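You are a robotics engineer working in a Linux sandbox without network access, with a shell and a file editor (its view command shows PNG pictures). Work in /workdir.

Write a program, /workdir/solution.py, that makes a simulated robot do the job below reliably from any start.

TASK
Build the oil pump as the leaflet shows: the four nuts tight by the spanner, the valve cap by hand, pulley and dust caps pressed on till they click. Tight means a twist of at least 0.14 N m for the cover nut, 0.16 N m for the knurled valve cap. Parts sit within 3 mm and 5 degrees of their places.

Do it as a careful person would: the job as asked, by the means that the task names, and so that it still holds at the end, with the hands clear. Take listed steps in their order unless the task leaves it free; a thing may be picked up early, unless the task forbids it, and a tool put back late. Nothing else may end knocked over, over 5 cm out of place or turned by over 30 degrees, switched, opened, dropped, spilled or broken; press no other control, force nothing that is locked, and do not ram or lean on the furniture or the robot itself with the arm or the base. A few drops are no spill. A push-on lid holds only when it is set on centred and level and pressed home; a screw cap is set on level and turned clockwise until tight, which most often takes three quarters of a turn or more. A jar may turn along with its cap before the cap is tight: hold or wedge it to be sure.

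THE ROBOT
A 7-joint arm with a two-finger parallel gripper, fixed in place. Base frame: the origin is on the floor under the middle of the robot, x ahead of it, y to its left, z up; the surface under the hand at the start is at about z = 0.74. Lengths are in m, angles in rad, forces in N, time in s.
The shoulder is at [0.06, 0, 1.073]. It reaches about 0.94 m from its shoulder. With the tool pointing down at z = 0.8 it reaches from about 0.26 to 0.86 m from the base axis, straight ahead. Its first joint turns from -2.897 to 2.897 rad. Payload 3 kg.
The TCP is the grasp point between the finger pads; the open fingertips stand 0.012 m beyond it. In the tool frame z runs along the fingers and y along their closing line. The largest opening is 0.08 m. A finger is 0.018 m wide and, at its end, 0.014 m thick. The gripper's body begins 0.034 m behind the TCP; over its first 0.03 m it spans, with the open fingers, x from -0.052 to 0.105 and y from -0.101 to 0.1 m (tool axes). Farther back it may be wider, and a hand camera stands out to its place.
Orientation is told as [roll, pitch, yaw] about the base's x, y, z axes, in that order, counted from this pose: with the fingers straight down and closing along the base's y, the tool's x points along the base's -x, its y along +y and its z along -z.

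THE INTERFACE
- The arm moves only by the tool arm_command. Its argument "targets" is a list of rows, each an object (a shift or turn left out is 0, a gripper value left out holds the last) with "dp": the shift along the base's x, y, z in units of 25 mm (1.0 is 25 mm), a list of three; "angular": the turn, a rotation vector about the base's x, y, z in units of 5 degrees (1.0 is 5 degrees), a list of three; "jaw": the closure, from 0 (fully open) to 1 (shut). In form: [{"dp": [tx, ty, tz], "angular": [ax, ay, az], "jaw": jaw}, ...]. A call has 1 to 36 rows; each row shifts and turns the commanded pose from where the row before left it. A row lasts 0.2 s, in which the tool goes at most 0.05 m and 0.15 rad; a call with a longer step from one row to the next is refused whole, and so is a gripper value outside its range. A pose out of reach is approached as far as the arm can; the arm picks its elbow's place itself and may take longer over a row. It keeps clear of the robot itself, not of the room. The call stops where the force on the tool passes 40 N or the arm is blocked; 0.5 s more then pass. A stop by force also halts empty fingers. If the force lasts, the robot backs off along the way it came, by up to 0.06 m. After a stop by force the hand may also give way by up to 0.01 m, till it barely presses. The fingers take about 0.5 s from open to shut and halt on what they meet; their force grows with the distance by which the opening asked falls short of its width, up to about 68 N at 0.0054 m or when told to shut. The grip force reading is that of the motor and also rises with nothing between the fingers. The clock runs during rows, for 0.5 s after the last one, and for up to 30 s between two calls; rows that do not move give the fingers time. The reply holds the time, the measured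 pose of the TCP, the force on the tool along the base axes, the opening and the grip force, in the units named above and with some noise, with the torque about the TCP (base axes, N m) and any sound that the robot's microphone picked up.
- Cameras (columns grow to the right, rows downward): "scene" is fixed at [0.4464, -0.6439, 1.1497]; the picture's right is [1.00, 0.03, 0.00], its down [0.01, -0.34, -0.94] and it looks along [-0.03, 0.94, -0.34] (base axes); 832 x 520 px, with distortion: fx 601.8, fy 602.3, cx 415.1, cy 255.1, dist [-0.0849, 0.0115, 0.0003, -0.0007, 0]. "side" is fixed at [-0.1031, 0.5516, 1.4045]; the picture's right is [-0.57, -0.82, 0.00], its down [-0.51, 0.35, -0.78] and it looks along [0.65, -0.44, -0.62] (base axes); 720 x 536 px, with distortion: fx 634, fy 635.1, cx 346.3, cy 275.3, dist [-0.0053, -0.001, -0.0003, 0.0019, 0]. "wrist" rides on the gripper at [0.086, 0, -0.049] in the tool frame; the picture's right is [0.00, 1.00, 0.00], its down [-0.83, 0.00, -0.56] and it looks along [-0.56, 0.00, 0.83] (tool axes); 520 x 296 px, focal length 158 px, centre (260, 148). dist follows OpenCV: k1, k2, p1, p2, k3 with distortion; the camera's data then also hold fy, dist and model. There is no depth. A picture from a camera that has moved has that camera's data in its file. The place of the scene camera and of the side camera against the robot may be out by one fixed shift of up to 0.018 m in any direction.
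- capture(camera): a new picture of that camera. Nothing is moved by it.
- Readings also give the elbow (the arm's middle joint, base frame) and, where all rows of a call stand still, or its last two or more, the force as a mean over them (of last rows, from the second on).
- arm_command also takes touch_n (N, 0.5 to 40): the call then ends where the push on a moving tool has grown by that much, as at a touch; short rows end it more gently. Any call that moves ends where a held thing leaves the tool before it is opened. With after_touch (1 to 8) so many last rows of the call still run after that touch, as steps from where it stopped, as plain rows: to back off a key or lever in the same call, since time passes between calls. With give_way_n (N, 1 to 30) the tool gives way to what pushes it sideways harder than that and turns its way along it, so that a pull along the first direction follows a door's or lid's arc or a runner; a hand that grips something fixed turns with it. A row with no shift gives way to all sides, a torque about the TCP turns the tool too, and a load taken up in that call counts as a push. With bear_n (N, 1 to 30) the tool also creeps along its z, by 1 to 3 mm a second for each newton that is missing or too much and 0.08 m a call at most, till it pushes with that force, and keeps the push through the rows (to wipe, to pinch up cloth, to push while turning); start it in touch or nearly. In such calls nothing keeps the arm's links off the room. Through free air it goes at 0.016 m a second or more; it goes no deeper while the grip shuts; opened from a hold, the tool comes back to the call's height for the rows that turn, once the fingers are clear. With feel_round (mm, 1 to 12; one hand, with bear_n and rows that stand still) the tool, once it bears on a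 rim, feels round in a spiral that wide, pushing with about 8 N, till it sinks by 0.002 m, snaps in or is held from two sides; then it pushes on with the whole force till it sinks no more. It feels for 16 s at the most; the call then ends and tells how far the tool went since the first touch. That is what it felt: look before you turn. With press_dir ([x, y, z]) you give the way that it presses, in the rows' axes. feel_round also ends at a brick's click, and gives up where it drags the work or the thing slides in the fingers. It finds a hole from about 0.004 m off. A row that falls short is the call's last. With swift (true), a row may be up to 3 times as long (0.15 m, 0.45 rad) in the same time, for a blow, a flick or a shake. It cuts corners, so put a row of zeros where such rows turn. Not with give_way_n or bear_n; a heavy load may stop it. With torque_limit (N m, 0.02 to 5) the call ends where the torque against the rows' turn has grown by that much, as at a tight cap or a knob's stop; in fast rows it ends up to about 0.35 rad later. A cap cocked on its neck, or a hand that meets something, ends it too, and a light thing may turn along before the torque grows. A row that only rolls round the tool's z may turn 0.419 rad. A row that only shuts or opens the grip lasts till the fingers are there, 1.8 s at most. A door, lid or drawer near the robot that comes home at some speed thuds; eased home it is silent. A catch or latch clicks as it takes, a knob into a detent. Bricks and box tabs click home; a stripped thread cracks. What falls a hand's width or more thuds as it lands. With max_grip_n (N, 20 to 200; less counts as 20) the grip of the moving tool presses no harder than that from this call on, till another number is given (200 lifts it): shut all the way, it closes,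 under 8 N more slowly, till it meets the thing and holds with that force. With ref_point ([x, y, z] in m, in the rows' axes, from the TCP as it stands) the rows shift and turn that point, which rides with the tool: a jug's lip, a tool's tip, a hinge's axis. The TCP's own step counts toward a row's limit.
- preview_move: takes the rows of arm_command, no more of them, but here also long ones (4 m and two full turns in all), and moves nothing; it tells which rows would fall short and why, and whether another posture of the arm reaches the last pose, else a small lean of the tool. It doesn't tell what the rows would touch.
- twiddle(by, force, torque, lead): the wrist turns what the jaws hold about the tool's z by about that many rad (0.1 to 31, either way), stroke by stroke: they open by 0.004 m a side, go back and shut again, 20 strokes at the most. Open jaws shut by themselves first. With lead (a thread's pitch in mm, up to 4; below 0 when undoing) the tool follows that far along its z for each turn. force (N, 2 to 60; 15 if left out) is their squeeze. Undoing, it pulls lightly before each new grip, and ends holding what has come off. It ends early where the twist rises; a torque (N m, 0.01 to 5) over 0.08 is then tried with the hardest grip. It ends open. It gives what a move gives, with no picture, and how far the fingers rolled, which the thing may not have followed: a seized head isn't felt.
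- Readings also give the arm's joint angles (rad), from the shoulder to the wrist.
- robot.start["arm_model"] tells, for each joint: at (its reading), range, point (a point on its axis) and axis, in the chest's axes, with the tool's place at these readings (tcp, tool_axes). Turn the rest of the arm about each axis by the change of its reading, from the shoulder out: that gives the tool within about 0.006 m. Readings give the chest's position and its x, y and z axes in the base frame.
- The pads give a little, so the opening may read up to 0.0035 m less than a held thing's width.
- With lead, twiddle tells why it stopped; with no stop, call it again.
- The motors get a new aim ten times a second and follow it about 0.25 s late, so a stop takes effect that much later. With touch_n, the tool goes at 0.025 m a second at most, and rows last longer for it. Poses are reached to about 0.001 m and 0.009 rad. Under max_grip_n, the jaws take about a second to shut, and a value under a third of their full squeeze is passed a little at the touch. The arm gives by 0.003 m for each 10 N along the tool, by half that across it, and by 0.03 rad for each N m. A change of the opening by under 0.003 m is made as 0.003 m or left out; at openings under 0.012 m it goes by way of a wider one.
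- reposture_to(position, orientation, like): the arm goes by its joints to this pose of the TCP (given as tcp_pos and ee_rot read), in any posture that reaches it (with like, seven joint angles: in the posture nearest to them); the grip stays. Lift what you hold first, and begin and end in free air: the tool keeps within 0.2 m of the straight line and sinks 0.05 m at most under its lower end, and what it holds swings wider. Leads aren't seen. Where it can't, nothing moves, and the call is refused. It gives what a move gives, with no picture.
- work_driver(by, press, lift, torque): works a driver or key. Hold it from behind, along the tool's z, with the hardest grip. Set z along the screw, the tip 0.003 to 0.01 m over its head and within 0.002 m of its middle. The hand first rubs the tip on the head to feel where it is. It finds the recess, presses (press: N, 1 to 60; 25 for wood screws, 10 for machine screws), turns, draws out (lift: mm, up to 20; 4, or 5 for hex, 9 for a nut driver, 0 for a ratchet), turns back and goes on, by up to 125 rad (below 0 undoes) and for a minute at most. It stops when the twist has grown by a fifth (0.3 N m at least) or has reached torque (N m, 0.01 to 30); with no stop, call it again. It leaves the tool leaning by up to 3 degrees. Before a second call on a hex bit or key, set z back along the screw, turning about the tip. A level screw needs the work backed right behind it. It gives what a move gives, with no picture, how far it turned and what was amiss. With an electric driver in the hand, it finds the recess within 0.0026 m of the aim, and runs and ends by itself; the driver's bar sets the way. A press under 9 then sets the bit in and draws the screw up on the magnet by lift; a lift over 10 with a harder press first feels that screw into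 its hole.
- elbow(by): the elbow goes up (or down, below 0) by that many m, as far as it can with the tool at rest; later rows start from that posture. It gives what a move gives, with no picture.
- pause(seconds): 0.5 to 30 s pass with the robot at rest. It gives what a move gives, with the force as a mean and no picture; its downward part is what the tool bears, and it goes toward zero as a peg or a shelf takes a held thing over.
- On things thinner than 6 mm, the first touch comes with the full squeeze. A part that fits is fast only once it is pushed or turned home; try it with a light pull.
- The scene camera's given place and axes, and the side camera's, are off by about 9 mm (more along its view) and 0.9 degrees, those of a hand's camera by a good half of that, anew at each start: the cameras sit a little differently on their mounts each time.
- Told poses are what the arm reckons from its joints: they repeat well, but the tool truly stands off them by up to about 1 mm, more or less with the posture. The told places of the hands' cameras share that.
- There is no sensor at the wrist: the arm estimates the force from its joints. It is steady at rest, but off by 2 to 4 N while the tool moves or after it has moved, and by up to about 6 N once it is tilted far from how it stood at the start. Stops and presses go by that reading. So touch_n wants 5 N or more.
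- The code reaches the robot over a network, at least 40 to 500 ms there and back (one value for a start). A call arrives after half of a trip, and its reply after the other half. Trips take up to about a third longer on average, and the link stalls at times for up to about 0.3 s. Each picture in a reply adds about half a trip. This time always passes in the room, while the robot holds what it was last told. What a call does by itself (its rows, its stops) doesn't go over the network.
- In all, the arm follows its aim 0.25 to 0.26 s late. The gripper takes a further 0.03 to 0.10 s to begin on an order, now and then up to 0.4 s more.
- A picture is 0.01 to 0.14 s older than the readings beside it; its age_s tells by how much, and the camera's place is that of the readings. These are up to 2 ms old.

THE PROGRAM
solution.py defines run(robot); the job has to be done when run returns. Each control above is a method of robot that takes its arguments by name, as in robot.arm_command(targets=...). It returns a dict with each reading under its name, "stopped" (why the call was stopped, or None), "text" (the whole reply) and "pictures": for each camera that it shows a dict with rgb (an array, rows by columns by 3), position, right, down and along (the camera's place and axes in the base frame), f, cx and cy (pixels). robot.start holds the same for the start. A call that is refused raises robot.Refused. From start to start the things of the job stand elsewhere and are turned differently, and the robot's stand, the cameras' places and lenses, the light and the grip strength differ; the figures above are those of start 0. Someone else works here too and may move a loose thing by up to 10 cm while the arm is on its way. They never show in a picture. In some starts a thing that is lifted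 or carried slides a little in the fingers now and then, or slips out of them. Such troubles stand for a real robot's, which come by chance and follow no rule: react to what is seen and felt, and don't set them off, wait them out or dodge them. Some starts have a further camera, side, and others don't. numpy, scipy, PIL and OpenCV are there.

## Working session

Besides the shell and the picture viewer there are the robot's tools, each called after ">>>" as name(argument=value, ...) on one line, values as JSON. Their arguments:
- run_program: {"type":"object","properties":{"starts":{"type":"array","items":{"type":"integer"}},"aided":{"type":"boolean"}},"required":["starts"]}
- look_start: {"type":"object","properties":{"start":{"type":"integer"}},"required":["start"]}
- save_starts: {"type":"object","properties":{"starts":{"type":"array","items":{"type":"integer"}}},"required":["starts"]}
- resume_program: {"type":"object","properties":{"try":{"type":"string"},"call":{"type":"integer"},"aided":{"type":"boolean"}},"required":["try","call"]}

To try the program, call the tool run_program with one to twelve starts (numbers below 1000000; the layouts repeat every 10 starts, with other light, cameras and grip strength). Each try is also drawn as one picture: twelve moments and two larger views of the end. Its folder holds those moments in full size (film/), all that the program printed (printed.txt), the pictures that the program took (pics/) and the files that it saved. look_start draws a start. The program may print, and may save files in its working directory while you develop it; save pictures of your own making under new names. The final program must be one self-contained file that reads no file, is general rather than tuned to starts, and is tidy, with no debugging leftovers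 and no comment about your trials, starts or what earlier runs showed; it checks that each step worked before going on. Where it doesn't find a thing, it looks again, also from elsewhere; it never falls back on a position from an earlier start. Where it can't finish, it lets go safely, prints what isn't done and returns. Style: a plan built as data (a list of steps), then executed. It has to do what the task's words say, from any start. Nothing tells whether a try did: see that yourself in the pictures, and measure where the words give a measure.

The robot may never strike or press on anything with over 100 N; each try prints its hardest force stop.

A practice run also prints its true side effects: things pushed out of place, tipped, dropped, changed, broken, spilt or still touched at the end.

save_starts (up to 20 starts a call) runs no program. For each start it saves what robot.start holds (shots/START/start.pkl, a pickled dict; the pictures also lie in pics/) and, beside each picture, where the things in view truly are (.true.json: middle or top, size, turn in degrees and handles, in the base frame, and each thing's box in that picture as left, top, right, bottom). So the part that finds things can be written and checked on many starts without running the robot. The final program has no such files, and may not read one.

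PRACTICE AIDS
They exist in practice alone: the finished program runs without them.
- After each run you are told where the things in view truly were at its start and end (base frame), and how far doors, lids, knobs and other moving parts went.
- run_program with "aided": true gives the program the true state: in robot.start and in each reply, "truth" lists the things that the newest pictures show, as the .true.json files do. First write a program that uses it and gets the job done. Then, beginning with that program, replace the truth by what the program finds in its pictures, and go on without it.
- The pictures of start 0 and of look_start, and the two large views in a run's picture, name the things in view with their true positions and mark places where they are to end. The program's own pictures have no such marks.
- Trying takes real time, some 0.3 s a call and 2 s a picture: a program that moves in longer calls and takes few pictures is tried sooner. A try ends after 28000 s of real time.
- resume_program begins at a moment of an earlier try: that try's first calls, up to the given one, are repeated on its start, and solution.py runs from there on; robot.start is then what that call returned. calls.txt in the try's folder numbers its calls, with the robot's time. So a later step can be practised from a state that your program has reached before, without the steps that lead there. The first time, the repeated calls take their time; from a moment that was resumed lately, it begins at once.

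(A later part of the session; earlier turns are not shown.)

```bash
cd /workdir && wc -l src/*.py && cat src/a_geometry.py src/b_shapes.py
```

```text
   72 src/a_geometry.py
  240 src/b_shapes.py
  338 src/c_eye.py
  135 src/d_arm.py
  198 src/e_bench.py
  156 src/f_grips.py
  328 src/g_hand.py
  370 src/h_job.py
   50 src/i_plan.py
 1887 total
"""Builds the oil pump with the wrist camera as the only eye.

Lengths are in mm and angles in rad. Poses are 4 x 4 matrices in the base frame. The hand frame
sits at the TCP with z up the fingers, y along their closing line and the camera on its -x side.
The pump frame sits on the bench under the gear bores, +x toward the valve, the ports at -y.
"""
from dataclasses import dataclass, field
from itertools import product

import cv2
import numpy as np
from scipy.ndimage import maximum_filter1d
from scipy.spatial.transform import Rotation

BENCH = 740.0
SHOULDER = np.array([60.0, 0.0, 1073.0])
rad = np.radians


class Trouble(Exception):
    """A step did not come out as it should."""


# ---------------------------------------------------------------- poses

def frame(x=0.0, y=0.0, z=0.0, yaw=0.0):
    c, s = np.cos(yaw), np.sin(yaw)
    return np.array([[c, -s, 0, x], [s, c, 0, y], [0, 0, 1, z], [0, 0, 0, 1.0]])


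def turned(x=0.0, y=0.0, z=0.0):
    pose = np.eye(4)
    pose[:3, :3] = Rotation.from_rotvec([x, y, z]).as_matrix()
    return pose


def inverse(pose):
    out = np.eye(4)
    out[:3, :3] = pose[:3, :3].T
    out[:3, 3] = -pose[:3, 3] @ pose[:3, :3]
    return out


def carry(pose, points):
    return np.asarray(points, float) @ pose[:3, :3].T + pose[:3, 3]


def wrap(angle, period=2 * np.pi):
    return (angle + period / 2) % period - period / 2


def yaw_of(pose):
    return np.arctan2(pose[1, 0] - pose[0, 1], pose[0, 0] + pose[1, 1])


def tilt_of(pose):
    return np.arccos(np.clip(pose[2, 2], -1, 1))


def turn_between(a, b):
    return Rotation.from_matrix(b[:3, :3] @ a[:3, :3].T).as_rotvec()


def apart(a, b):
    """Level distance between two poses."""
    return np.hypot(*(a[:2, 3] - b[:2, 3]))


def at_height(pose, z):
    return frame(z=z - pose[2, 3]) @ pose


# ---------------------------------------------------------------- what the things look like

def span(a, b, spacing):
    return np.linspace(a, b, int(np.ceil(abs(b - a) / spacing)) + 1)


def grid(xs, ys, zs):
    return np.stack(np.meshgrid(xs, ys, zs), -1).reshape(-1, 3)


def thinned(points, most):
    return points[::1 + len(points) // most]


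def ring(r, z, x=0.0, y=0.0, arc=(0, 360)):
    """Points on a level circle, each with its tangent."""
    angle = rad(arc[1] - arc[0])
    n = int(np.clip(angle * r / 2.2, 2 * angle, 5 * angle))
    a = rad(arc[0]) + (np.arange(n) + 0.5) * angle / n
    return np.c_[x + r * np.cos(a), y + r * np.sin(a), np.full(n, z), -np.sin(a), np.cos(a), 0 * a]


def line(a, b, z, spacing=5.0):
    a, b = np.array(a, float), np.array(b, float)
    length = np.linalg.norm(b - a)
    n = max(1, round(length / spacing))
    points = a + (b - a) * (np.arange(n)[:, None] + 0.5) / n
    return np.c_[points, np.full(n, z), np.tile(np.r_[(b - a) / length, 0], (n, 1))]


def rectangle(hx, hy, corner, z, x=0.0, y=0.0, spacing=5.0):
    ax, ay = hx - corner, hy - corner
    return np.vstack([line((x - ax, y + s * hy), (x + ax, y + s * hy), z, spacing) for s in (-1, 1)]
                     + [line((x + s * hx, y - ay), (x + s * hx, y + ay), z, spacing) for s in (-1, 1)])


def moved(pose, edges):
    return np.c_[carry(pose, edges[:, :3]), edges[:, 3:] @ pose[:3, :3].T]


def around(edges, count):
    return np.vstack([moved(frame(yaw=k * 2 * np.pi / count), edges) for k in range(count)])


def box(x, y, z0, z1, hx, hy, corner=0.0):
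    return x, y, z0, z1, hx, hy, corner


def rod(r, z0, z1, x=0.0, y=0.0):
    return box(x, y, z0, z1, r, r, r)


def box_gap(points, x, y, z0, z1, hx, hy, corner):
    """How far points are from a box, below zero inside. Heights are surer, so they count threefold."""
    dx, dy = abs(points[..., 0] - x) - (hx - corner), abs(points[..., 1] - y) - (hy - corner)
    level = np.hypot(np.maximum(dx, 0), np.maximum(dy, 0)) + np.minimum(np.maximum(dx, dy), 0) - corner
    return np.maximum(level, 3 * np.maximum(z0 - points[..., 2], points[..., 2] - z1))


@dataclass(eq=False)
class Shape:
    """A kind of thing, standing upright on its origin."""
    name: str
    solids: list                # upright boxes with rounded corners
    edges: list                 # edges that show in a picture
    paint: list                 # (colour, points that have it)
    period: float = 0.0         # the turn after which it looks the same; 0 if it is round
    usual: float = 0.85         # how well its edges and colours match in a plain view
    perch: float = 0.0          # its height over a board where it has a hole or rests there
    holes: list = ()
    even: bool = False          # whether it is the same upside down
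    mouth: float = 0.0          # the radius of its hollow, if it is a cap

    def __post_init__(self):
        self.edges = np.vstack(self.edges + [ring(self.mouth, 0)] * bool(self.mouth))
        x, y, _, top, hx, hy, corner = np.array(self.solids, float).T
        self.height = top.max()
        self.radius = (np.hypot(abs(x) + hx - corner, abs(y) + hy - corner) + corner).max()
        self.flat = self.radius > 30
        self.rims, self.skin = self.girths(999), self.girths(3)
        self.corners = grid(*np.c_[self.rims.min(0), self.rims.max(0)])
        inside = grid(*[span(a + 1, b - 1, 2.5) for a, b in np.clip(self.corners[[0, -1]].T, -100, 100)])
        self.core = thinned(np.random.default_rng(0).permutation(inside[self.gap(inside) < -0.9]), 80)
        self.flank = np.vstack([ring(hx - 1.5, z) for _, _, z0, z1, hx, _, _ in self.solids
                                for z in span(z0 + 3, z1 - 3, 12)] + [ring(self.mouth / 2, 0)] * 2 * bool(self.mouth))

    def girths(self, spacing):
        """Points round its solids, at levels that far apart at the most."""
        return np.vstack([(ring(r, z, x, y) if r == hx else rectangle(hx, hy, 0, z, x, y))[:, :3]
                          for x, y, z0, z1, hx, hy, r in self.solids for z in span(z0, z1, spacing)])

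    def gap(self, points):
        nearest = np.min([box_gap(points, *solid) for solid in self.solids], 0)
        return np.max([nearest] + [-box_gap(points, *hole) for hole in self.holes], 0)

    def resting(self, turn):
        """Its pose when so turned, with its middle over the origin and its lowest point at height 0."""
        pose = turn @ frame(z=-self.height / 2)
        return frame(z=-carry(pose, self.rims)[:, 2].min()) @ pose

    def outline(self, eye):
        """The edges, with the sides and feet of the round middle parts as they show from an eye."""
        edges, distance = [self.edges], np.hypot(*eye[:2])
        for x, y, z0, z1, hx, _, r in self.solids:
            if x == y == 0 and r == hx and distance > r + 0.3 * abs(eye[2] - z1):
                z = span(z0 + 2, z1 - 2, 3)
                for a in np.arctan2(eye[1], eye[0]) + np.arccos(r / distance) * np.array([-1, 1]):
                    edges.append(np.c_[np.outer(z * 0 + r, [np.cos(a), np.sin(a)]), z, 0 * z, 0 * z, z * 0 + 1])
                edges.append(ring(r, z0 + 0.5))
        return np.vstack(edges)


@dataclass(eq=False)
class Thing:
    shape: Shape
    pose: np.ndarray
    score: float = 0.0
    askew: bool = False         # whether it is anything but upright at a known height

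    @property
    def middle(self):
        return carry(self.pose, [0, 0, self.shape.height / 2])

    @property
    def top(self):
        return carry(self.pose, self.shape.rims)[:, 2].max()

    def same(self, other):
        return self.shape is other.shape and np.linalg.norm(self.middle - other.middle) < 2

    def edges(self, eye):
        return moved(self.pose, self.shape.outline(carry(inverse(self.pose), eye)))

    def paint(self):
        """Its colours and where they show. The ends of a lying thing mirror the bench, so its flank is taken."""
        lying = tilt_of(self.pose) > 0.6 and not self.shape.flat
        return [(colour, carry(self.pose, (self.shape.flank if lying else points)[:, :3])) for colour, points in self.shape.paint]

    def gap(self, points):
        return self.shape.gap(carry(inverse(self.pose), points).astype(np.float32))


def gaps(points, things, most=10.0):
    """The gap from each point to the bench or the nearest of the things, up to a limit."""
    nearest = np.minimum(3 * (points[..., 2] - BENCH), most)
    x, y, z = np.moveaxis(points, -1, 0).copy()
    if not x.size:
        return nearest
    west, east, south, north = x.min(), x.max(), y.min(), y.max()
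    for thing in things:
        (a, b), reach = thing.pose[:2, 3].tolist(), thing.shape.radius + thing.shape.height + most
        if west - reach < a < east + reach and south - reach < b < north + reach:
            corners = carry(thing.pose, thing.shape.corners)
            low, high = corners.min(0) - most, corners.max(0) + most
            close = (x > low[0]) & (x < high[0]) & (y > low[1]) & (y < high[1]) & (z < high[2])
            if close.any():
                nearest[close] = np.minimum(nearest[close], thing.gap(points[close]))
    return nearest


AREA = (15, -10, 410, 220)      # middle and half size of the bench's part that is searched, in the pump frame
PLATE_TOP, BOARD_TOP = 10, 14
PUMP_LEVELS = (22, 32, 40, 47, 53, 61, 74, 82, 104)
LEAFLET_LEAN = rad(25)
STUDS = [(42, 19), (-42, -19), (-42, 19), (42, -19)]
VALVE = (81.7, 0)
PORTS = [(22, -50.2), (-22, -50.2)]


def flange(z):
    return ([rectangle(54, 29, 9, z)] + [ring(4.7, z, x, y) for x, y in STUDS]
            + [ring(4.4, z, x) for x in (-42, 42)])


def pocket(z):
    return [ring(18.1, z, 15, arc=(-120, 120)), ring(18.1, z, -15, arc=(60, 300))]


def gear(name, top, end):
    tooth = [line((13, s * 2), (17.4, s * 0.9), 32.7, 2.2) for s in (-1, 1)]
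    tooth += [ring(12, 32.7, arc=(0, 30)), ring(17.6, 32.7, arc=(-15, 15))]
    return Shape(name, [rod(6, 0, top), rod(17, 13, 32.5)], [around(np.vstack(tooth), 12), ring(end, top - 1)],
                 [('grey', ring(9.5, 33)), ('grey', ring(2, top))], rad(30), 0.42, -10, even=top < 50)


def board(name, hx, hy):
    return Shape(name, [box(0, 0, 0, 14, hx, hy, 4)], [rectangle(hx, hy, 8, 14, spacing=12)],
                 [('wood', rectangle(hx - 7, hy - 7, 0, 14, spacing=40))], np.pi)


PUMP = Shape(
    'pump',
    [box(14, -10, 0, 10, 100, 62, 6), box(0, 0, 10, 40, 54, 29, 8), box(0, -45, 10, 22, 37.8, 17),
     box(62, 0, 10, 32, 12, 10), rod(14, 10, 44, *VALVE), rod(9.5, 44, 53, *VALVE)]
    + [rod(4, 40, 83, *p) for p in STUDS] + [rod(9.5, 22, 29, *p) for p in PORTS] + [rod(6, 29, 38, *p) for p in PORTS]
    + [rod(7.5, 10, 16, x, y) for x in (-74, 102) for y in (-60, 40)],
    [rectangle(100, 62, 8, 10, 14, -10, 8), rectangle(54, 29.1, 9, 40), ring(6.65, 53, *VALVE), ring(9.4, 53, *VALVE),
     line((-37, -61.8), (37, -61.8), 22)] + [line((x, -61), (x, -33), 22) for x in (-37.8, 37.8)]
    + [ring(9.1, 40, x) for x in (-15, 15)] + [ring(4.05, 40, x) for x in (-42, 42)]
    + [ring(3.75, 38, *p) for p in PORTS] + [ring(2.95, 83, *p) for p in STUDS],
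    [('blue', rectangle(7, 9, 0, 22, 0, -48)), ('grey', rectangle(30, 19, 0, 40, spacing=15))], 2 * np.pi, 0.75,
    holes=[rod(6.7, 20, 99, *VALVE), rod(9.2, 22, 99, -15), rod(9.2, 22, 99, 15)])
WIDE_BOARD = board('wide board', 115, 160)
NARROW_BOARD = board('narrow board', 100, 160)
LEAFLET = Shape('leaflet', [box(0, 40, 0, 300, 600, 40)], [line((-200, 0), (200, 0), 0, 12)],
                [('paper', line((-200, 6), (200, 6), 0, 40))], 2 * np.pi)
BUSH = Shape('bush', [rod(9, 0, 18)], [ring(9, 16.9), ring(6.5, 17.3)], [('bronze', ring(7.7, 18))], even=True)
DOWEL = Shape('dowel', [rod(4, 0, 42)], [ring(3.9, 41)], [('grey', ring(1.5, 42))], usual=0.73, perch=-10, even=True)
CHAMBER = Shape('chamber', [box(0, 0, 0, 20, 54, 29, 8)], flange(20) + pocket(20) + [rectangle(54.2, 29.2, 9, 0.3)],
                [('grey', rectangle(30, 24, 22, 20))], np.pi, holes=[box(0, 0, -9, 99, 32, 12, 12)])
LONG_GEAR = gear('long gear', 78, 5)
SHORT_GEAR = gear('short gear', 46, 6)
GASKET = Shape('gasket', [box(0, 0, 0, 2, 54, 29, 8)], flange(1.7) + pocket(1.7),
               [('copper', rectangle(30, 24, 22, 2))], np.pi, perch=12, holes=CHAMBER.holes)
COVER = Shape('cover', [box(0, 0, 0, 12, 54, 29, 8), rod(14, 12, 21, -15), rod(11.7, 12, 17.5, 15)],
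              flange(12) + [rectangle(54.2, 29.2, 9, 0.3), ring(14, 21, -15), ring(11.3, 21, -15), ring(11.7, 16, 15)],
              [('blue', np.vstack([rectangle(30, 24, 22, 12), rectangle(53, 28, 9, 6, spacing=12)]))], 2 * np.pi)
NUT = Shape('nut', [rod(7.2, 0, 11)], [around(line((6.5, -3), (6.5, 3), 10.6, 2), 6), ring(4, 11)],
            [('grey', ring(5.4, 11))], rad(60), 0.72, even=True)
PISTON = Shape('piston', [rod(6, 0, 16)], [ring(5.9, 14.7)], [('grey', ring(3, 16))], usual=0.74, even=True)
SPRING = Shape('spring', [rod(6, 0, 23)], [ring(5.8, 22), ring(3.5, 22.7)], [('green', ring(4.7, 23))],
               usual=0.72, even=True)
VALVE_CAP = Shape('valve cap', [rod(13.4, 0, 17)], [ring(12.2, 17), ring(13.2, 13.5)], [('brass', ring(8, 17))],
                  usual=0.68, mouth=9.8)
SEAL = Shape('seal', [rod(11, 0, 10)], [ring(11, 9.2), ring(6.4, 9.5)], [('black', ring(8.7, 10))],
             usual=0.7, even=True)
PULLEY = Shape('pulley', [rod(22, 0, 16)], [ring(22, 15.6), ring(5.1, 16)], [('grey', ring(14, 16))])
DUST_CAP = Shape('dust cap', [rod(9, 0, 14.5)], [ring(9, 13.8)], [('red', ring(5, 14.5))], usual=0.9, mouth=6.2)

# The spanner's origin is under the middle of its shank, its open jaw at +x.
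JAW = frame(62.85, 2.45, 4, rad(15))
SPANNER = Shape(
    'spanner', [box(-14, 0, 2, 6, 66, 6.5), rod(10.3, 0, 8.7, -88), rod(14.9, 1.5, 6.5, 61.3, 2)],
    [ring(7.24, 8.7, -88), ring(10.24, 8.7, -88, arc=(45, 315)),
     ring(14.85, 6.5, 61.3, 1.98, (55, 140)), ring(14.85, 6.5, 61.3, 1.98, (-135, -25))]
    + [line((-74, s * 5.9), (44, s * 7.1), 5) for s in (-1, 1)]
    + [moved(JAW, line((-3, s * 6.8), (9, s * 6.8), 2.5, 2)) for s in (-1, 1)],
    [('grey', line((-70, 0), (50, 0), 6, 10))], 2 * np.pi, perch=10)
```

```bash
cd /workdir && cat src/c_eye.py src/d_arm.py
```

```text
# ---------------------------------------------------------------- seeing

MOUNT = frame(-86, 0, 49) @ turned(y=-np.arcsin(0.5623)) @ frame(yaw=np.pi / 2) @ turned(x=np.pi)

# Each colour as the logs of red/green, blue/green and green, and the spread of each.
COLOURS = {
    'grey': ((0.0, 0.0, 0.0), (0.2, 0.22, 9)),
    'paper': ((0.0, 0.0, 1.0), (0.25, 0.25, 0.6)),
    'black': ((0.0, -0.05, -3.0), (0.4, 0.4, 0.7)),
    'wood': ((0.55, -0.8, 0.0), (0.2, 0.3, 9)),
    'blue': ((-1.7, 1.2, 0.0), (1.0, 0.5, 9)),
    'copper': ((1.2, -1.1, 0.0), (0.35, 0.5, 9)),
    'bronze': ((0.78, -1.15, 0.0), (0.35, 0.5, 9)),
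    'brass': ((0.45, -1.7, 0.0), (0.25, 0.55, 9)),
    'red': ((2.7, -0.25, 0.0), (0.9, 0.5, 9)),
    'green': ((-1.4, -0.95, 0.0), (0.5, 0.35, 9)),
}
OPPONENT = np.array([[0.2, 0.2, 0.2], [1, -1, 0], [0, -1, 1]], np.float32)


def likeness(colour, rgb):
    """How much linear RGB values look like a colour, from 0 to 1."""
    mean, spread = np.array(COLOURS[colour], np.float32)
    logs = np.log(np.maximum(rgb, 0) + 0.01) @ np.array([[1, 0, 0], [-1, -1, 1], [0, 1, 0]], np.float32)
    return 1 / (1 + ((((logs - mean) / spread) ** 2).sum(-1) / 2) ** 2)


def edge_field(rgb):
    """Edge direction as a complex number of twice its angle, near 1 in size at any clear edge."""
    image = cv2.transform(rgb, OPPONENT)
    gx, gy = cv2.Sobel(image, -1, 1, 0, scale=1 / 8), cv2.Sobel(image, -1, 0, 1, scale=1 / 8)
    add = np.ones((1, 3), np.float32)
    xx, yy, xy = (cv2.transform(product, add) for product in (gx * gx, gy * gy, gx * gy))
    floor = (0.03 * cv2.blur(rgb[..., 1], (5, 5)) + 0.004) ** 2
    return (yy - xx - 2j * xy) / (xx + yy + floor)


def finger_blocks(width):
    """Corners of convex blocks that make up the two fingers."""
    outlines = [[(0, -12), (14.5, -12), (14.5, 5.5), (0, 5.5)], [(8, 5.5), (15.5, 5.5), (26, 21), (17, 21)],
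                [(11, 21), (26, 21), (26, 34), (11, 34)]]
    return [np.array([(x, side * (width / 2 + y), z) for x in (-9, 9) for y, z in outline])
            for side in (-1, 1) for outline in outlines]


def in_line(eye, points, things):
    """Which points have none of the things between them and the eye."""
    ray = eye - points
    ray /= np.linalg.norm(ray, axis=1, keepdims=True)
    marks = points[:, None] + ray[:, None] * np.r_[2.5:12:1.5, 12:90:3][:, None]
    return (gaps(marks, things, 0.0) > -0.4).all(1)


@dataclass(eq=False)
class Eye:
    """The wrist camera: its place on the hand and its response to a grey thing."""
    mount: np.ndarray = field(default_factory=MOUNT.copy)
    white: np.ndarray = field(default_factory=lambda: np.ones(3, np.float32))


class View:
    """One picture, with the hand's pose and the known things at the time."""

    def __init__(self, eye, picture, hand, width, things=()):
        self.eye, self.hand, self.width, self.things = eye, hand, width, things
        self.lens = np.array([[picture['f'], 0, picture['cx'] - 0.5], [0, picture['f'], picture['cy'] - 0.5], [0, 0, 1]])
        self.picture = picture['rgb']
        self.change = np.ones(self.picture.shape[:2], np.float32)   # 0 where an earlier view showed the same
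        self.develop()

    def develop(self):
        self.rgb = (self.picture.astype(np.float32) / 128) ** 2.2 / self.eye.white
        self.field = edge_field(self.rgb)
        self.clear = np.zeros(self.rgb.shape[:2], np.uint8)
        self.clear[3:-3, 3:-3] = 1
        body = np.array([(x, y, 34) for x in (-20, 20) for y in (-100, 100)])
        for block in finger_blocks(self.width) + [body]:
            hull = cv2.convexHull(self.project(carry(self.hand, block)).round().astype(np.int32))
            cv2.fillConvexPoly(self.clear, hull, 0)
            cv2.polylines(self.clear, [hull], True, 0, 4)

    @property
    def camera(self):
        return self.hand @ self.eye.mount

    def project(self, points):
        p = carry(inverse(self.camera), points) @ self.lens.T
        return p[..., :2] / np.maximum(p[..., 2:], 1)

    def nearness(self, points):
        """How much weight each point has in this view."""
        return (100 / np.linalg.norm(points - self.camera[:3, 3], axis=1)) ** 3

    def compare(self, earlier):
        """Notes what has changed since a view from the same place. Where known things came or went, that stays open."""
        here, there = (view.lens @ (inverse(view.camera) @ frame(z=BENCH + 15))[:3, [0, 1, 3]] for view in (self, earlier))
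        before, clear = (cv2.warpPerspective(image, here @ np.linalg.inv(there), self.clear.shape[::-1])
                         for image in (earlier.rgb, earlier.clear))
        self.clear = self.clear & cv2.erode(clear, None)
        now, before = (np.log(cv2.GaussianBlur(image, (0, 0), 0.6) + 0.02) for image in (self.rgb, before))
        gain = now - before - np.median((now - before)[self.clear > 0], 0)
        light = gain.mean(-1)
        amount = np.maximum(2 * light, -0.7 * light) + 3.3 * np.linalg.norm(gain - light[..., None], axis=-1)
        blur = cv2.morphologyEx(before, cv2.MORPH_GRADIENT, np.ones((3, 3))).max(-1)
        self.change = np.clip(1.6 * amount / (1 + 1.2 * blur) - 0.25, 0, 1)
        for thing in self.things + earlier.things:
            if not (any(map(thing.same, self.things)) and any(map(thing.same, earlier.things))):
                hull = cv2.convexHull(self.project(carry(thing.pose, thing.shape.rims)).round().astype(np.int32))
                self.change[cv2.dilate(cv2.fillConvexPoly(np.zeros_like(self.clear), hull, 1), None, iterations=2) > 0] = 0.6
        return self

    def sees(self, points, others=()):
        """Which points are in the picture and not behind the fingers or the given things."""
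        rows, columns = self.clear.shape
        u, v = np.clip(self.project(points).round(), 0, [columns - 1, rows - 1]).astype(int).T
        return (self.clear[v, u] > 0) & in_line(self.camera[:3, 3], points, others)

    def edges(self, thing, others=()):
        """The thing's visible edge points, their pixels and the edges' directions in the picture."""
        edges = thing.edges(self.camera[:3, 3])
        edges = edges[self.sees(edges[:, :3], [thing, *others])]
        pixels = self.project(edges[:, :3])
        along = self.project(edges[:, :3] + 0.1 * edges[:, 3:]) - pixels
        return edges[:, :3], pixels, along / (np.linalg.norm(along, axis=1, keepdims=True) + 1e-9)

    def shows(self, thing, others):
        """Whether a thing is near enough and open enough to be judged."""
        x, y, z = self.camera[:3, 3] - thing.middle
        near = np.linalg.norm([x, y, z]) < 230 and np.hypot(x, y) < 1.4 * z
        return near and self.sees(carry(thing.pose, thing.shape.edges[:, :3]), others).mean() > 0.6

    def nearest_edge(self, pixels, along, reach):
        """How far across the strongest nearby edge lies from each pixel, and how much to trust it."""
        steps = np.arange(-reach - 1, reach + 1.01, 0.5)
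        across = along[:, ::-1] * [-1, 1]
        profile = sum(sample(self.rgb, (pixels + k * along)[:, None] + across[:, None] * steps[:, None])
                      for k in (-0.7, 0, 0.7)) @ OPPONENT.T / 3
        slope = np.linalg.norm(profile[:, 2:] - profile[:, :-2], axis=-1)
        left, middle, right, steps = slope[:, :-2], slope[:, 1:-1], slope[:, 2:], steps[2:-2]
        peak = np.where((middle > left) & (middle >= right), middle * np.exp(-0.5 * (steps / reach) ** 2), 0)
        best = np.arange(len(pixels)), peak.argmax(1)
        left, middle, right = left[best], middle[best], right[best]
        offset = steps[best[1]] + 0.25 * (left - right) / np.minimum(left - 2 * middle + right, -1e-9)
        contrast = middle / (profile[..., 0].mean(1) + 0.05)
        return np.where(peak[best] > 0, offset, 0), np.where(peak[best] > 0, np.clip(contrast * 6 - 0.2, 0, 1), 0)


def sample(image, pixels):
    pixels = pixels.astype(np.float32)
    return cv2.remap(image, pixels[..., 0], pixels[..., 1], cv2.INTER_CUBIC, borderMode=cv2.BORDER_REPLICATE)


def fit(views, thing, leeway, others=(), reaches=(3, 2, 1.5), axes=np.eye(4), mount_leeway=None):
    """Moves a thing, and the camera's mount if it has leeway, till its edges lie on those in the views.

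    A leeway holds the likely error of the three shifts and the three turns.
    """
    spread = np.r_[leeway, np.zeros(6) if mount_leeway is None else mount_leeway]
    eye, total = views[0].eye, np.zeros(12)
    for reach in reaches:
        rows, misses, trusts = [], [], []
        for view in views:
            points, pixels, along = view.edges(thing, others)
            if not len(points):
                continue
            miss, trust = view.nearest_edge(pixels, along, reach)
            across, p = along[:, ::-1] * [-1, 1], carry(inverse(view.camera), points)
            slope = np.c_[across, -(across * p[:, :2]).sum(1) / p[:, 2]] * view.lens[0, 0] / p[:, 2:]
            push = slope @ view.camera[:3, :3].T
            lever = np.cross(points - thing.pose[:3, 3], push)
            rows.append(np.c_[push @ axes[:3, :3], lever @ axes[:3, :3], -slope, -np.cross(p, slope)] * spread)
            misses.append(miss)
            trusts.append(trust)
        if not rows:
            break
        rows, misses, trusts = np.vstack(rows), np.concatenate(misses), np.concatenate(trusts)
        step = np.zeros(12)
        for _ in range(6):
            weight = trusts / (1 + ((misses - rows @ step) / (0.3 * reach)) ** 2) / 0.7 ** 2
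            step = np.linalg.solve(rows.T @ (rows * weight[:, None]) + np.eye(12), rows.T @ (weight * misses) - total)
        total += step
        step *= spread
        place = thing.pose[:3, 3] + axes[:3, :3] @ step[:3]
        thing.pose = turned(*axes[:3, :3] @ step[3:6]) @ thing.pose
        thing.pose[:3, 3] = place
        eye.mount = eye.mount @ frame(*step[6:9]) @ turned(*step[9:])
    thing.score = judge(views, thing, others)
    return thing


def best_fit(views, guesses, leeway, others=(), **options):
    """The best of the fits from the most promising guesses."""
    guesses = sorted(guesses, key=lambda thing: -judge(views, thing, others))[:6]
    return max((fit(views, thing, leeway, others, (4, 3, 2, 1.5), **options) for thing in guesses),
               key=lambda thing: thing.score)


def judge(views, thing, others=()):
    """How well the views bear out a thing by its edges and its colours, about 1 if it is there."""
    agreement, seen = 0.0, 0.0
    paint = np.zeros((len(thing.shape.paint), 2))
    for view in views:
        points, pixels, along = view.edges(thing, others)
        u, v = pixels.round().astype(int).T
        weight = view.nearness(points)
        agreement += weight @ (view.field[v, u] * (along[:, 0] - 1j * along[:, 1]) ** 2).real
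        seen += weight.sum()
        for tally, (colour, points) in zip(paint, thing.paint()):
            points = points[view.sees(points, [thing, *others])]
            u, v = view.project(points).round().astype(int).T
            tally += view.nearness(points) @ likeness(colour, view.rgb[v, u]), view.nearness(points).sum()
    if not seen:
        return 0.0
    colours = np.prod((paint[:, 0] + 1e-3) / (paint[:, 1] + 2e-3))
    return max(agreement / seen, 0) * np.sqrt(colours) / thing.shape.usual


def evidence(views, thing, others):
    """A fitted thing's score, weighted by how much of it shows."""
    return thing.score * np.sqrt(sum(len(view.edges(thing, others)[0]) for view in views))


def novelty(views, thing, others=()):
    """The share of a thing that lies where the views have changed."""
    points, shares = carry(thing.pose, thing.shape.core), [[0.0] * 10]
    for view in views:
        u, v = view.project(points[view.sees(points, others)]).round().astype(int).T
        shares.append(view.change[v, u])
    return np.concatenate(shares).mean()


def balance(views, pump):
    """Takes the pump's bare top for grey."""
    samples = []
    for view in views:
        points = carry(pump.pose, pump.shape.paint[1][1][:, :3])
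        u, v = view.project(points[view.sees(points, [pump])]).round().astype(int).T
        samples.append(view.rgb[v, u] * view.eye.white)
    samples = np.vstack(samples)
    samples = samples[samples.max(1) <= max(3.5, np.percentile(samples.max(1), 20))]
    grey = np.median(samples / samples[:, 1:2], 0) * np.median(samples[:, 1])
    views[0].eye.white = (grey / 0.6).astype(np.float32)
    for view in views:
        view.develop()


class Map:
    """A patch of the bench seen from straight above, at any height, merged from several views."""

    def __init__(self, views, centre, half_x, half_y, step, margin=130):
        self.views, self.step, self.layers = views, step, {}
        self.pad = int(margin / step)
        self.size = np.array([2 * int(half / step) + 1 for half in (half_x, half_y)])
        self.corner = frame(*centre[:2, 3], 0, yaw_of(centre)) @ frame(*-(self.size // 2) * step)

    def layer(self, z):
        """Edge directions and colours as they would be if everything lay at height z."""
        z = 2 * round(z / 2)
        if z not in self.layers:
            columns, rows = self.size + 2 * self.pad
            edges, rgb = np.zeros((rows, columns), np.complex64), np.zeros((rows, columns, 3), np.float32)
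            changes, total = np.full((2, rows, columns), 1e-3, np.float32)
            origin = self.corner @ frame(-self.pad * self.step, -self.pad * self.step, z)
            for view in self.views:
                eye = carry(inverse(origin), view.camera[:3, 3]) / self.step
                low = np.maximum(eye[:2] - 1.4 * eye[2], 0).astype(int)
                high = np.minimum(eye[:2] + 1.4 * eye[2], [columns, rows]).astype(int)
                if (high - low).min() < 8:
                    continue
                plane = inverse(view.camera) @ origin @ frame(*low * self.step)
                warp = view.lens @ (plane[:3, [0, 1, 3]] * [self.step, self.step, 1])
                image, clear, change = (cv2.warpPerspective(source, warp, tuple((high - low).tolist()),
                                                            flags=cv2.INTER_LINEAR | cv2.WARP_INVERSE_MAP)
                                        for source in (view.rgb, view.clear, view.change))
                patch = np.s_[low[1]:high[1], low[0]:high[0]]
                y, x = np.ogrid[patch]
                slant = ((x - eye[0]) ** 2 + (y - eye[1]) ** 2) / eye[2] ** 2
                weight = (clear * np.maximum(1 - slant / 1.96, 0) ** 2).astype(np.float32)
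                edges[patch] += weight * edge_field(image)
                rgb[patch] += weight[..., None] * image
                changes[patch] += weight * change
                total[patch] += weight
            self.layers[z] = {'edges': edges / total, 'rgb': rgb / total[..., None], 'change': changes / total}
        return self.layers[z]

    def shifted(self, name, x, y, z):
        layer = self.layer(z)
        if name not in layer:
            layer[name] = likeness(name, layer['rgb'])
        i, j = self.pad + round(y / self.step), self.pad + round(x / self.step)
        return layer[name][i:i + self.size[1], j:j + self.size[0]]

    def search(self, shape, poses, count):
        """The best places for a shape, held in any of the given poses about each point of the map."""
        best, choice = np.zeros(self.size[::-1], np.float32), np.zeros(self.size[::-1], int)
        for k, pose in enumerate(poses):
            edges, paint = from_above(Thing(shape, pose))
            score = sum(self.shifted('edges', x, y, z) * complex(tx, -ty) ** 2 for x, y, z, tx, ty, _ in edges.tolist())
            score = np.maximum(score.real, 0) / len(edges)
            for colour, points in paint:
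                score *= np.sqrt(sum(self.shifted(colour, *point) for point in points.tolist()) / len(points))
            core = carry(pose, shape.core[:12])
            score *= (sum(self.shifted('change', *point) for point in core.tolist()) / len(core)) ** 2
            choice[score > best] = k
            best = np.maximum(best, score)
        found = []
        for _ in range(count):
            _, score, _, (j, i) = cv2.minMaxLoc(best)
            found.append(Thing(shape, self.corner @ frame(j * self.step, i * self.step) @ poses[choice[i, j]], score))
            cv2.circle(best, (j, i), int(min(shape.radius, 25) / self.step) + 1, 0, -1)
        return found


def from_above(thing):
    """Some of the edge points and painted points of a thing that show from straight above."""
    eye = thing.middle + [0, 0, 1000]
    edges, paint = thing.edges(eye), thing.paint()
    if tilt_of(thing.pose) > 0.6:
        edges = edges[in_line(eye, edges[:, :3], [thing])]
        paint = [(colour, points[in_line(eye, points, [thing])]) for colour, points in paint]
    return (thinned(edges, 40 if tilt_of(thing.pose) > 0.01 else 100),
            [(colour, thinned(points, 9)) for colour, points in paint])


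def stances(shape, height, step, tilt=0.0):
    """Poses with a tilt at a height, turned so finely that no edge moves by much over a step."""
    def turns(period, radius):
        return np.linspace(0, period, int(np.ceil(period * min(radius, 70) / (2 * step))) or 1, endpoint=False)

    if shape.flat or not tilt:
        found = [frame(yaw=way) @ turned(y=tilt) @ frame(yaw=spin - way)
                 for way in turns(2 * np.pi, 20 * tilt) for spin in turns(shape.period, shape.radius)]
    else:
        found = [frame(yaw=way) @ turned(y=tilt)
                 for way in turns(2 * np.pi, max(shape.radius, shape.height / 2) * np.sin(tilt))]
    return [frame(z=height) @ shape.resting(turn) for turn in found]


# ---------------------------------------------------------------- moving

def bearing(pose):
    return np.arctan2(pose[1, 3] - SHOULDER[1], pose[0, 3] - SHOULDER[0])


def wrist(pose):
    """How far the last joint stands from the middle of its range."""
    return wrap(yaw_of(pose) - bearing(pose) - np.pi / 4)


def stretch(pose):
    """Distance from the shoulder to the wrist, which is 719 with the arm straight."""
    x, y, z = carry(inverse(pose), SHOULDER)
    return np.hypot(np.hypot(x, y) - 88, z - 207)


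def within_reach(pose, nearest=310):
    """The pose, drawn toward the robot or pushed from it as far as is needed."""
    out = np.array([np.cos(bearing(pose)), np.sin(bearing(pose)), 0])
    while stretch(pose) > 690:
        pose = frame(*-5 * out) @ pose
    while np.hypot(*pose[:2, 3]) < nearest:
        pose = frame(*5 * out) @ pose
    return pose


def between(a, b, step, turn):
    """Evenly spaced poses from a to b that turn the way the wrist can."""
    spin = wrist(b) - wrist(a) + wrap(bearing(b) - bearing(a))
    lean_a, lean_b = (turn_between(np.eye(4), frame(yaw=-yaw_of(pose)) @ pose) for pose in (a, b))
    shift = b[:3, 3] - a[:3, 3]
    count = int(np.ceil(max(1, np.linalg.norm(shift) / step, np.hypot(spin, np.linalg.norm(lean_b - lean_a)) / turn)))
    return [frame(*a[:3, 3] + k * shift, yaw_of(a) + k * spin) @ turned(*lean_a + k * (lean_b - lean_a))
            for k in np.arange(1, count + 1) / count]


def strain(pose):
    """How awkward a pose is for the arm: 0 if it is easy, infinite if it is out of reach."""
    turn, reach, tilt = abs(wrist(pose)), stretch(pose), tilt_of(pose)
    if turn > rad(155) or reach > 712 or tilt > rad(66) or np.hypot(*pose[:2, 3]) < 270:
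        return np.inf
    outward = -np.degrees(np.arcsin(pose[:2, 2] @ [np.cos(bearing(pose)), np.sin(bearing(pose))]))
    return (2 * (turn / rad(155)) ** 6 + max(reach - 690, 0) / 8 + max(220 - reach, 0) / 25 + (tilt / rad(24)) ** 2
            + max(outward - max(reach / 5 - 27, 25), 0) / 3)


class Arm:
    """Sends poses as rows and keeps track of the pose that the robot aims at."""

    def __init__(self, robot):
        self.robot, self.sounds = robot, []
        self.least_width = -np.inf      # under this opening the fingers have lost their load
        self.note(robot.start)
        self.aim = self.pose.copy()

    def note(self, reply):
        self.reply = reply
        self.pose = frame(*np.multiply(reply['tcp_pos'], 1000))
        self.pose[:3, :3] = Rotation.from_euler('xyz', reply['ee_rot']).as_matrix()
        self.width = reply['gripper_width'] * 1000
        self.force = np.array(reply.get('mean force', reply['contact_force']))
        self.torque = np.array(reply['torque'])
        self.stopped = reply.get('stopped') or next((key for key in reply if key.startswith('out of reach')), '')
        if reply.get('heard'):
            self.sounds.append(str(reply['heard']))

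    @property
    def height(self):
        return self.pose[2, 3]

    def go(self, *goals, width=None, step=45.0, turn=0.14, rest=0, loaded=False, **options):
        """Sets the fingers, goes through the goals and tells whether it got there without a stop."""
        path = [self.aim] * (1 if width is None else 2)
        for goal in goals:
            path += between(path[-1], goal, step, turn)
        path += [path[-1]] * rest
        rows = [{'dp': ((b[:3, 3] - a[:3, 3]) / 25).tolist(), 'angular': (turn_between(a, b) / rad(5)).tolist()}
                for a, b in zip(path, path[1:])]
        if width is not None:
            rows[0]['jaw'] = float(1 - min(width, 80) / 80)
        for first in range(0, len(rows), 36):
            self.note(self.robot.arm_command(targets=rows[first:first + 36], **options))
            if self.stopped:
                break
        self.aim = path[-1].copy()
        if self.stopped or 'bear_n' in options:
            self.aim = self.pose.copy()
        elif not loaded:
            self.trust_reading()
        if 'left the tool' in self.stopped and self.least_width > 0:
            self.least_width = np.inf
        if self.width < self.least_width:
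            raise Trouble('the part has slipped out of the fingers')
        return not self.stopped

    def trust_reading(self):
        """The robot's own aim creeps under load, so ours is drawn toward the pose that it reads."""
        shift, turn = self.pose[:3, 3] - self.aim[:3, 3], turn_between(self.aim, self.pose)
        place = self.aim[:3, 3] + shift * max(0.3, 1 - 0.7 / (np.linalg.norm(shift) + 1e-9))
        self.aim = turned(*turn * max(0.3, 1 - 0.007 / (np.linalg.norm(turn) + 1e-9))) @ self.aim
        self.aim[:3, 3] = place

    def settle(self, goal, tolerance=0.3):
        """Gets rid of the last error in free air; each small hop frees the joints from their friction."""
        self.go(goal, step=15, rest=1)
        for _ in range(3):
            if apart(self.pose, goal) < tolerance and np.linalg.norm(turn_between(self.pose, goal)) < 0.007:
                return
            self.trust_reading()
            self.go(frame(z=6) @ goal, goal, rest=1)

    def rise(self, by, **options):
        return self.go(frame(z=by) @ self.aim, step=20, **options)

    def bear(self, force, rest=8, **options):
        self.go(rest=rest, bear_n=force, press_dir=[0, 0, -1], **options)
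        self.aim[2, 3] -= 0.3 * max(self.force[2], 0)

    def straighten(self):
        """Unfolds an arm that is stuck or whose elbow has strayed, so that the joints have their whole range."""
        if 'out of reach' in self.stopped:
            self.go(frame(*np.multiply(15, [np.cos(bearing(self.aim)), np.sin(bearing(self.aim))])) @ self.aim)
        elif abs(self.reply['joint angles'][2]) < 0.5:
            return
        self.go(within_reach(at_height(self.aim, max(self.aim[2, 3], BENCH + 220)), 420))
        try:
            self.note(self.robot.reposture_to(
                position=(self.aim[:3, 3] / 1000).tolist(),
                orientation=Rotation.from_matrix(self.aim[:3, :3]).as_euler('xyz').tolist(),
                like=[bearing(self.aim), 0.0, 0.0, 2.2, 0.0, 0.7, -wrist(self.aim) - np.pi / 4]))
        except self.robot.Refused:
            pass
```

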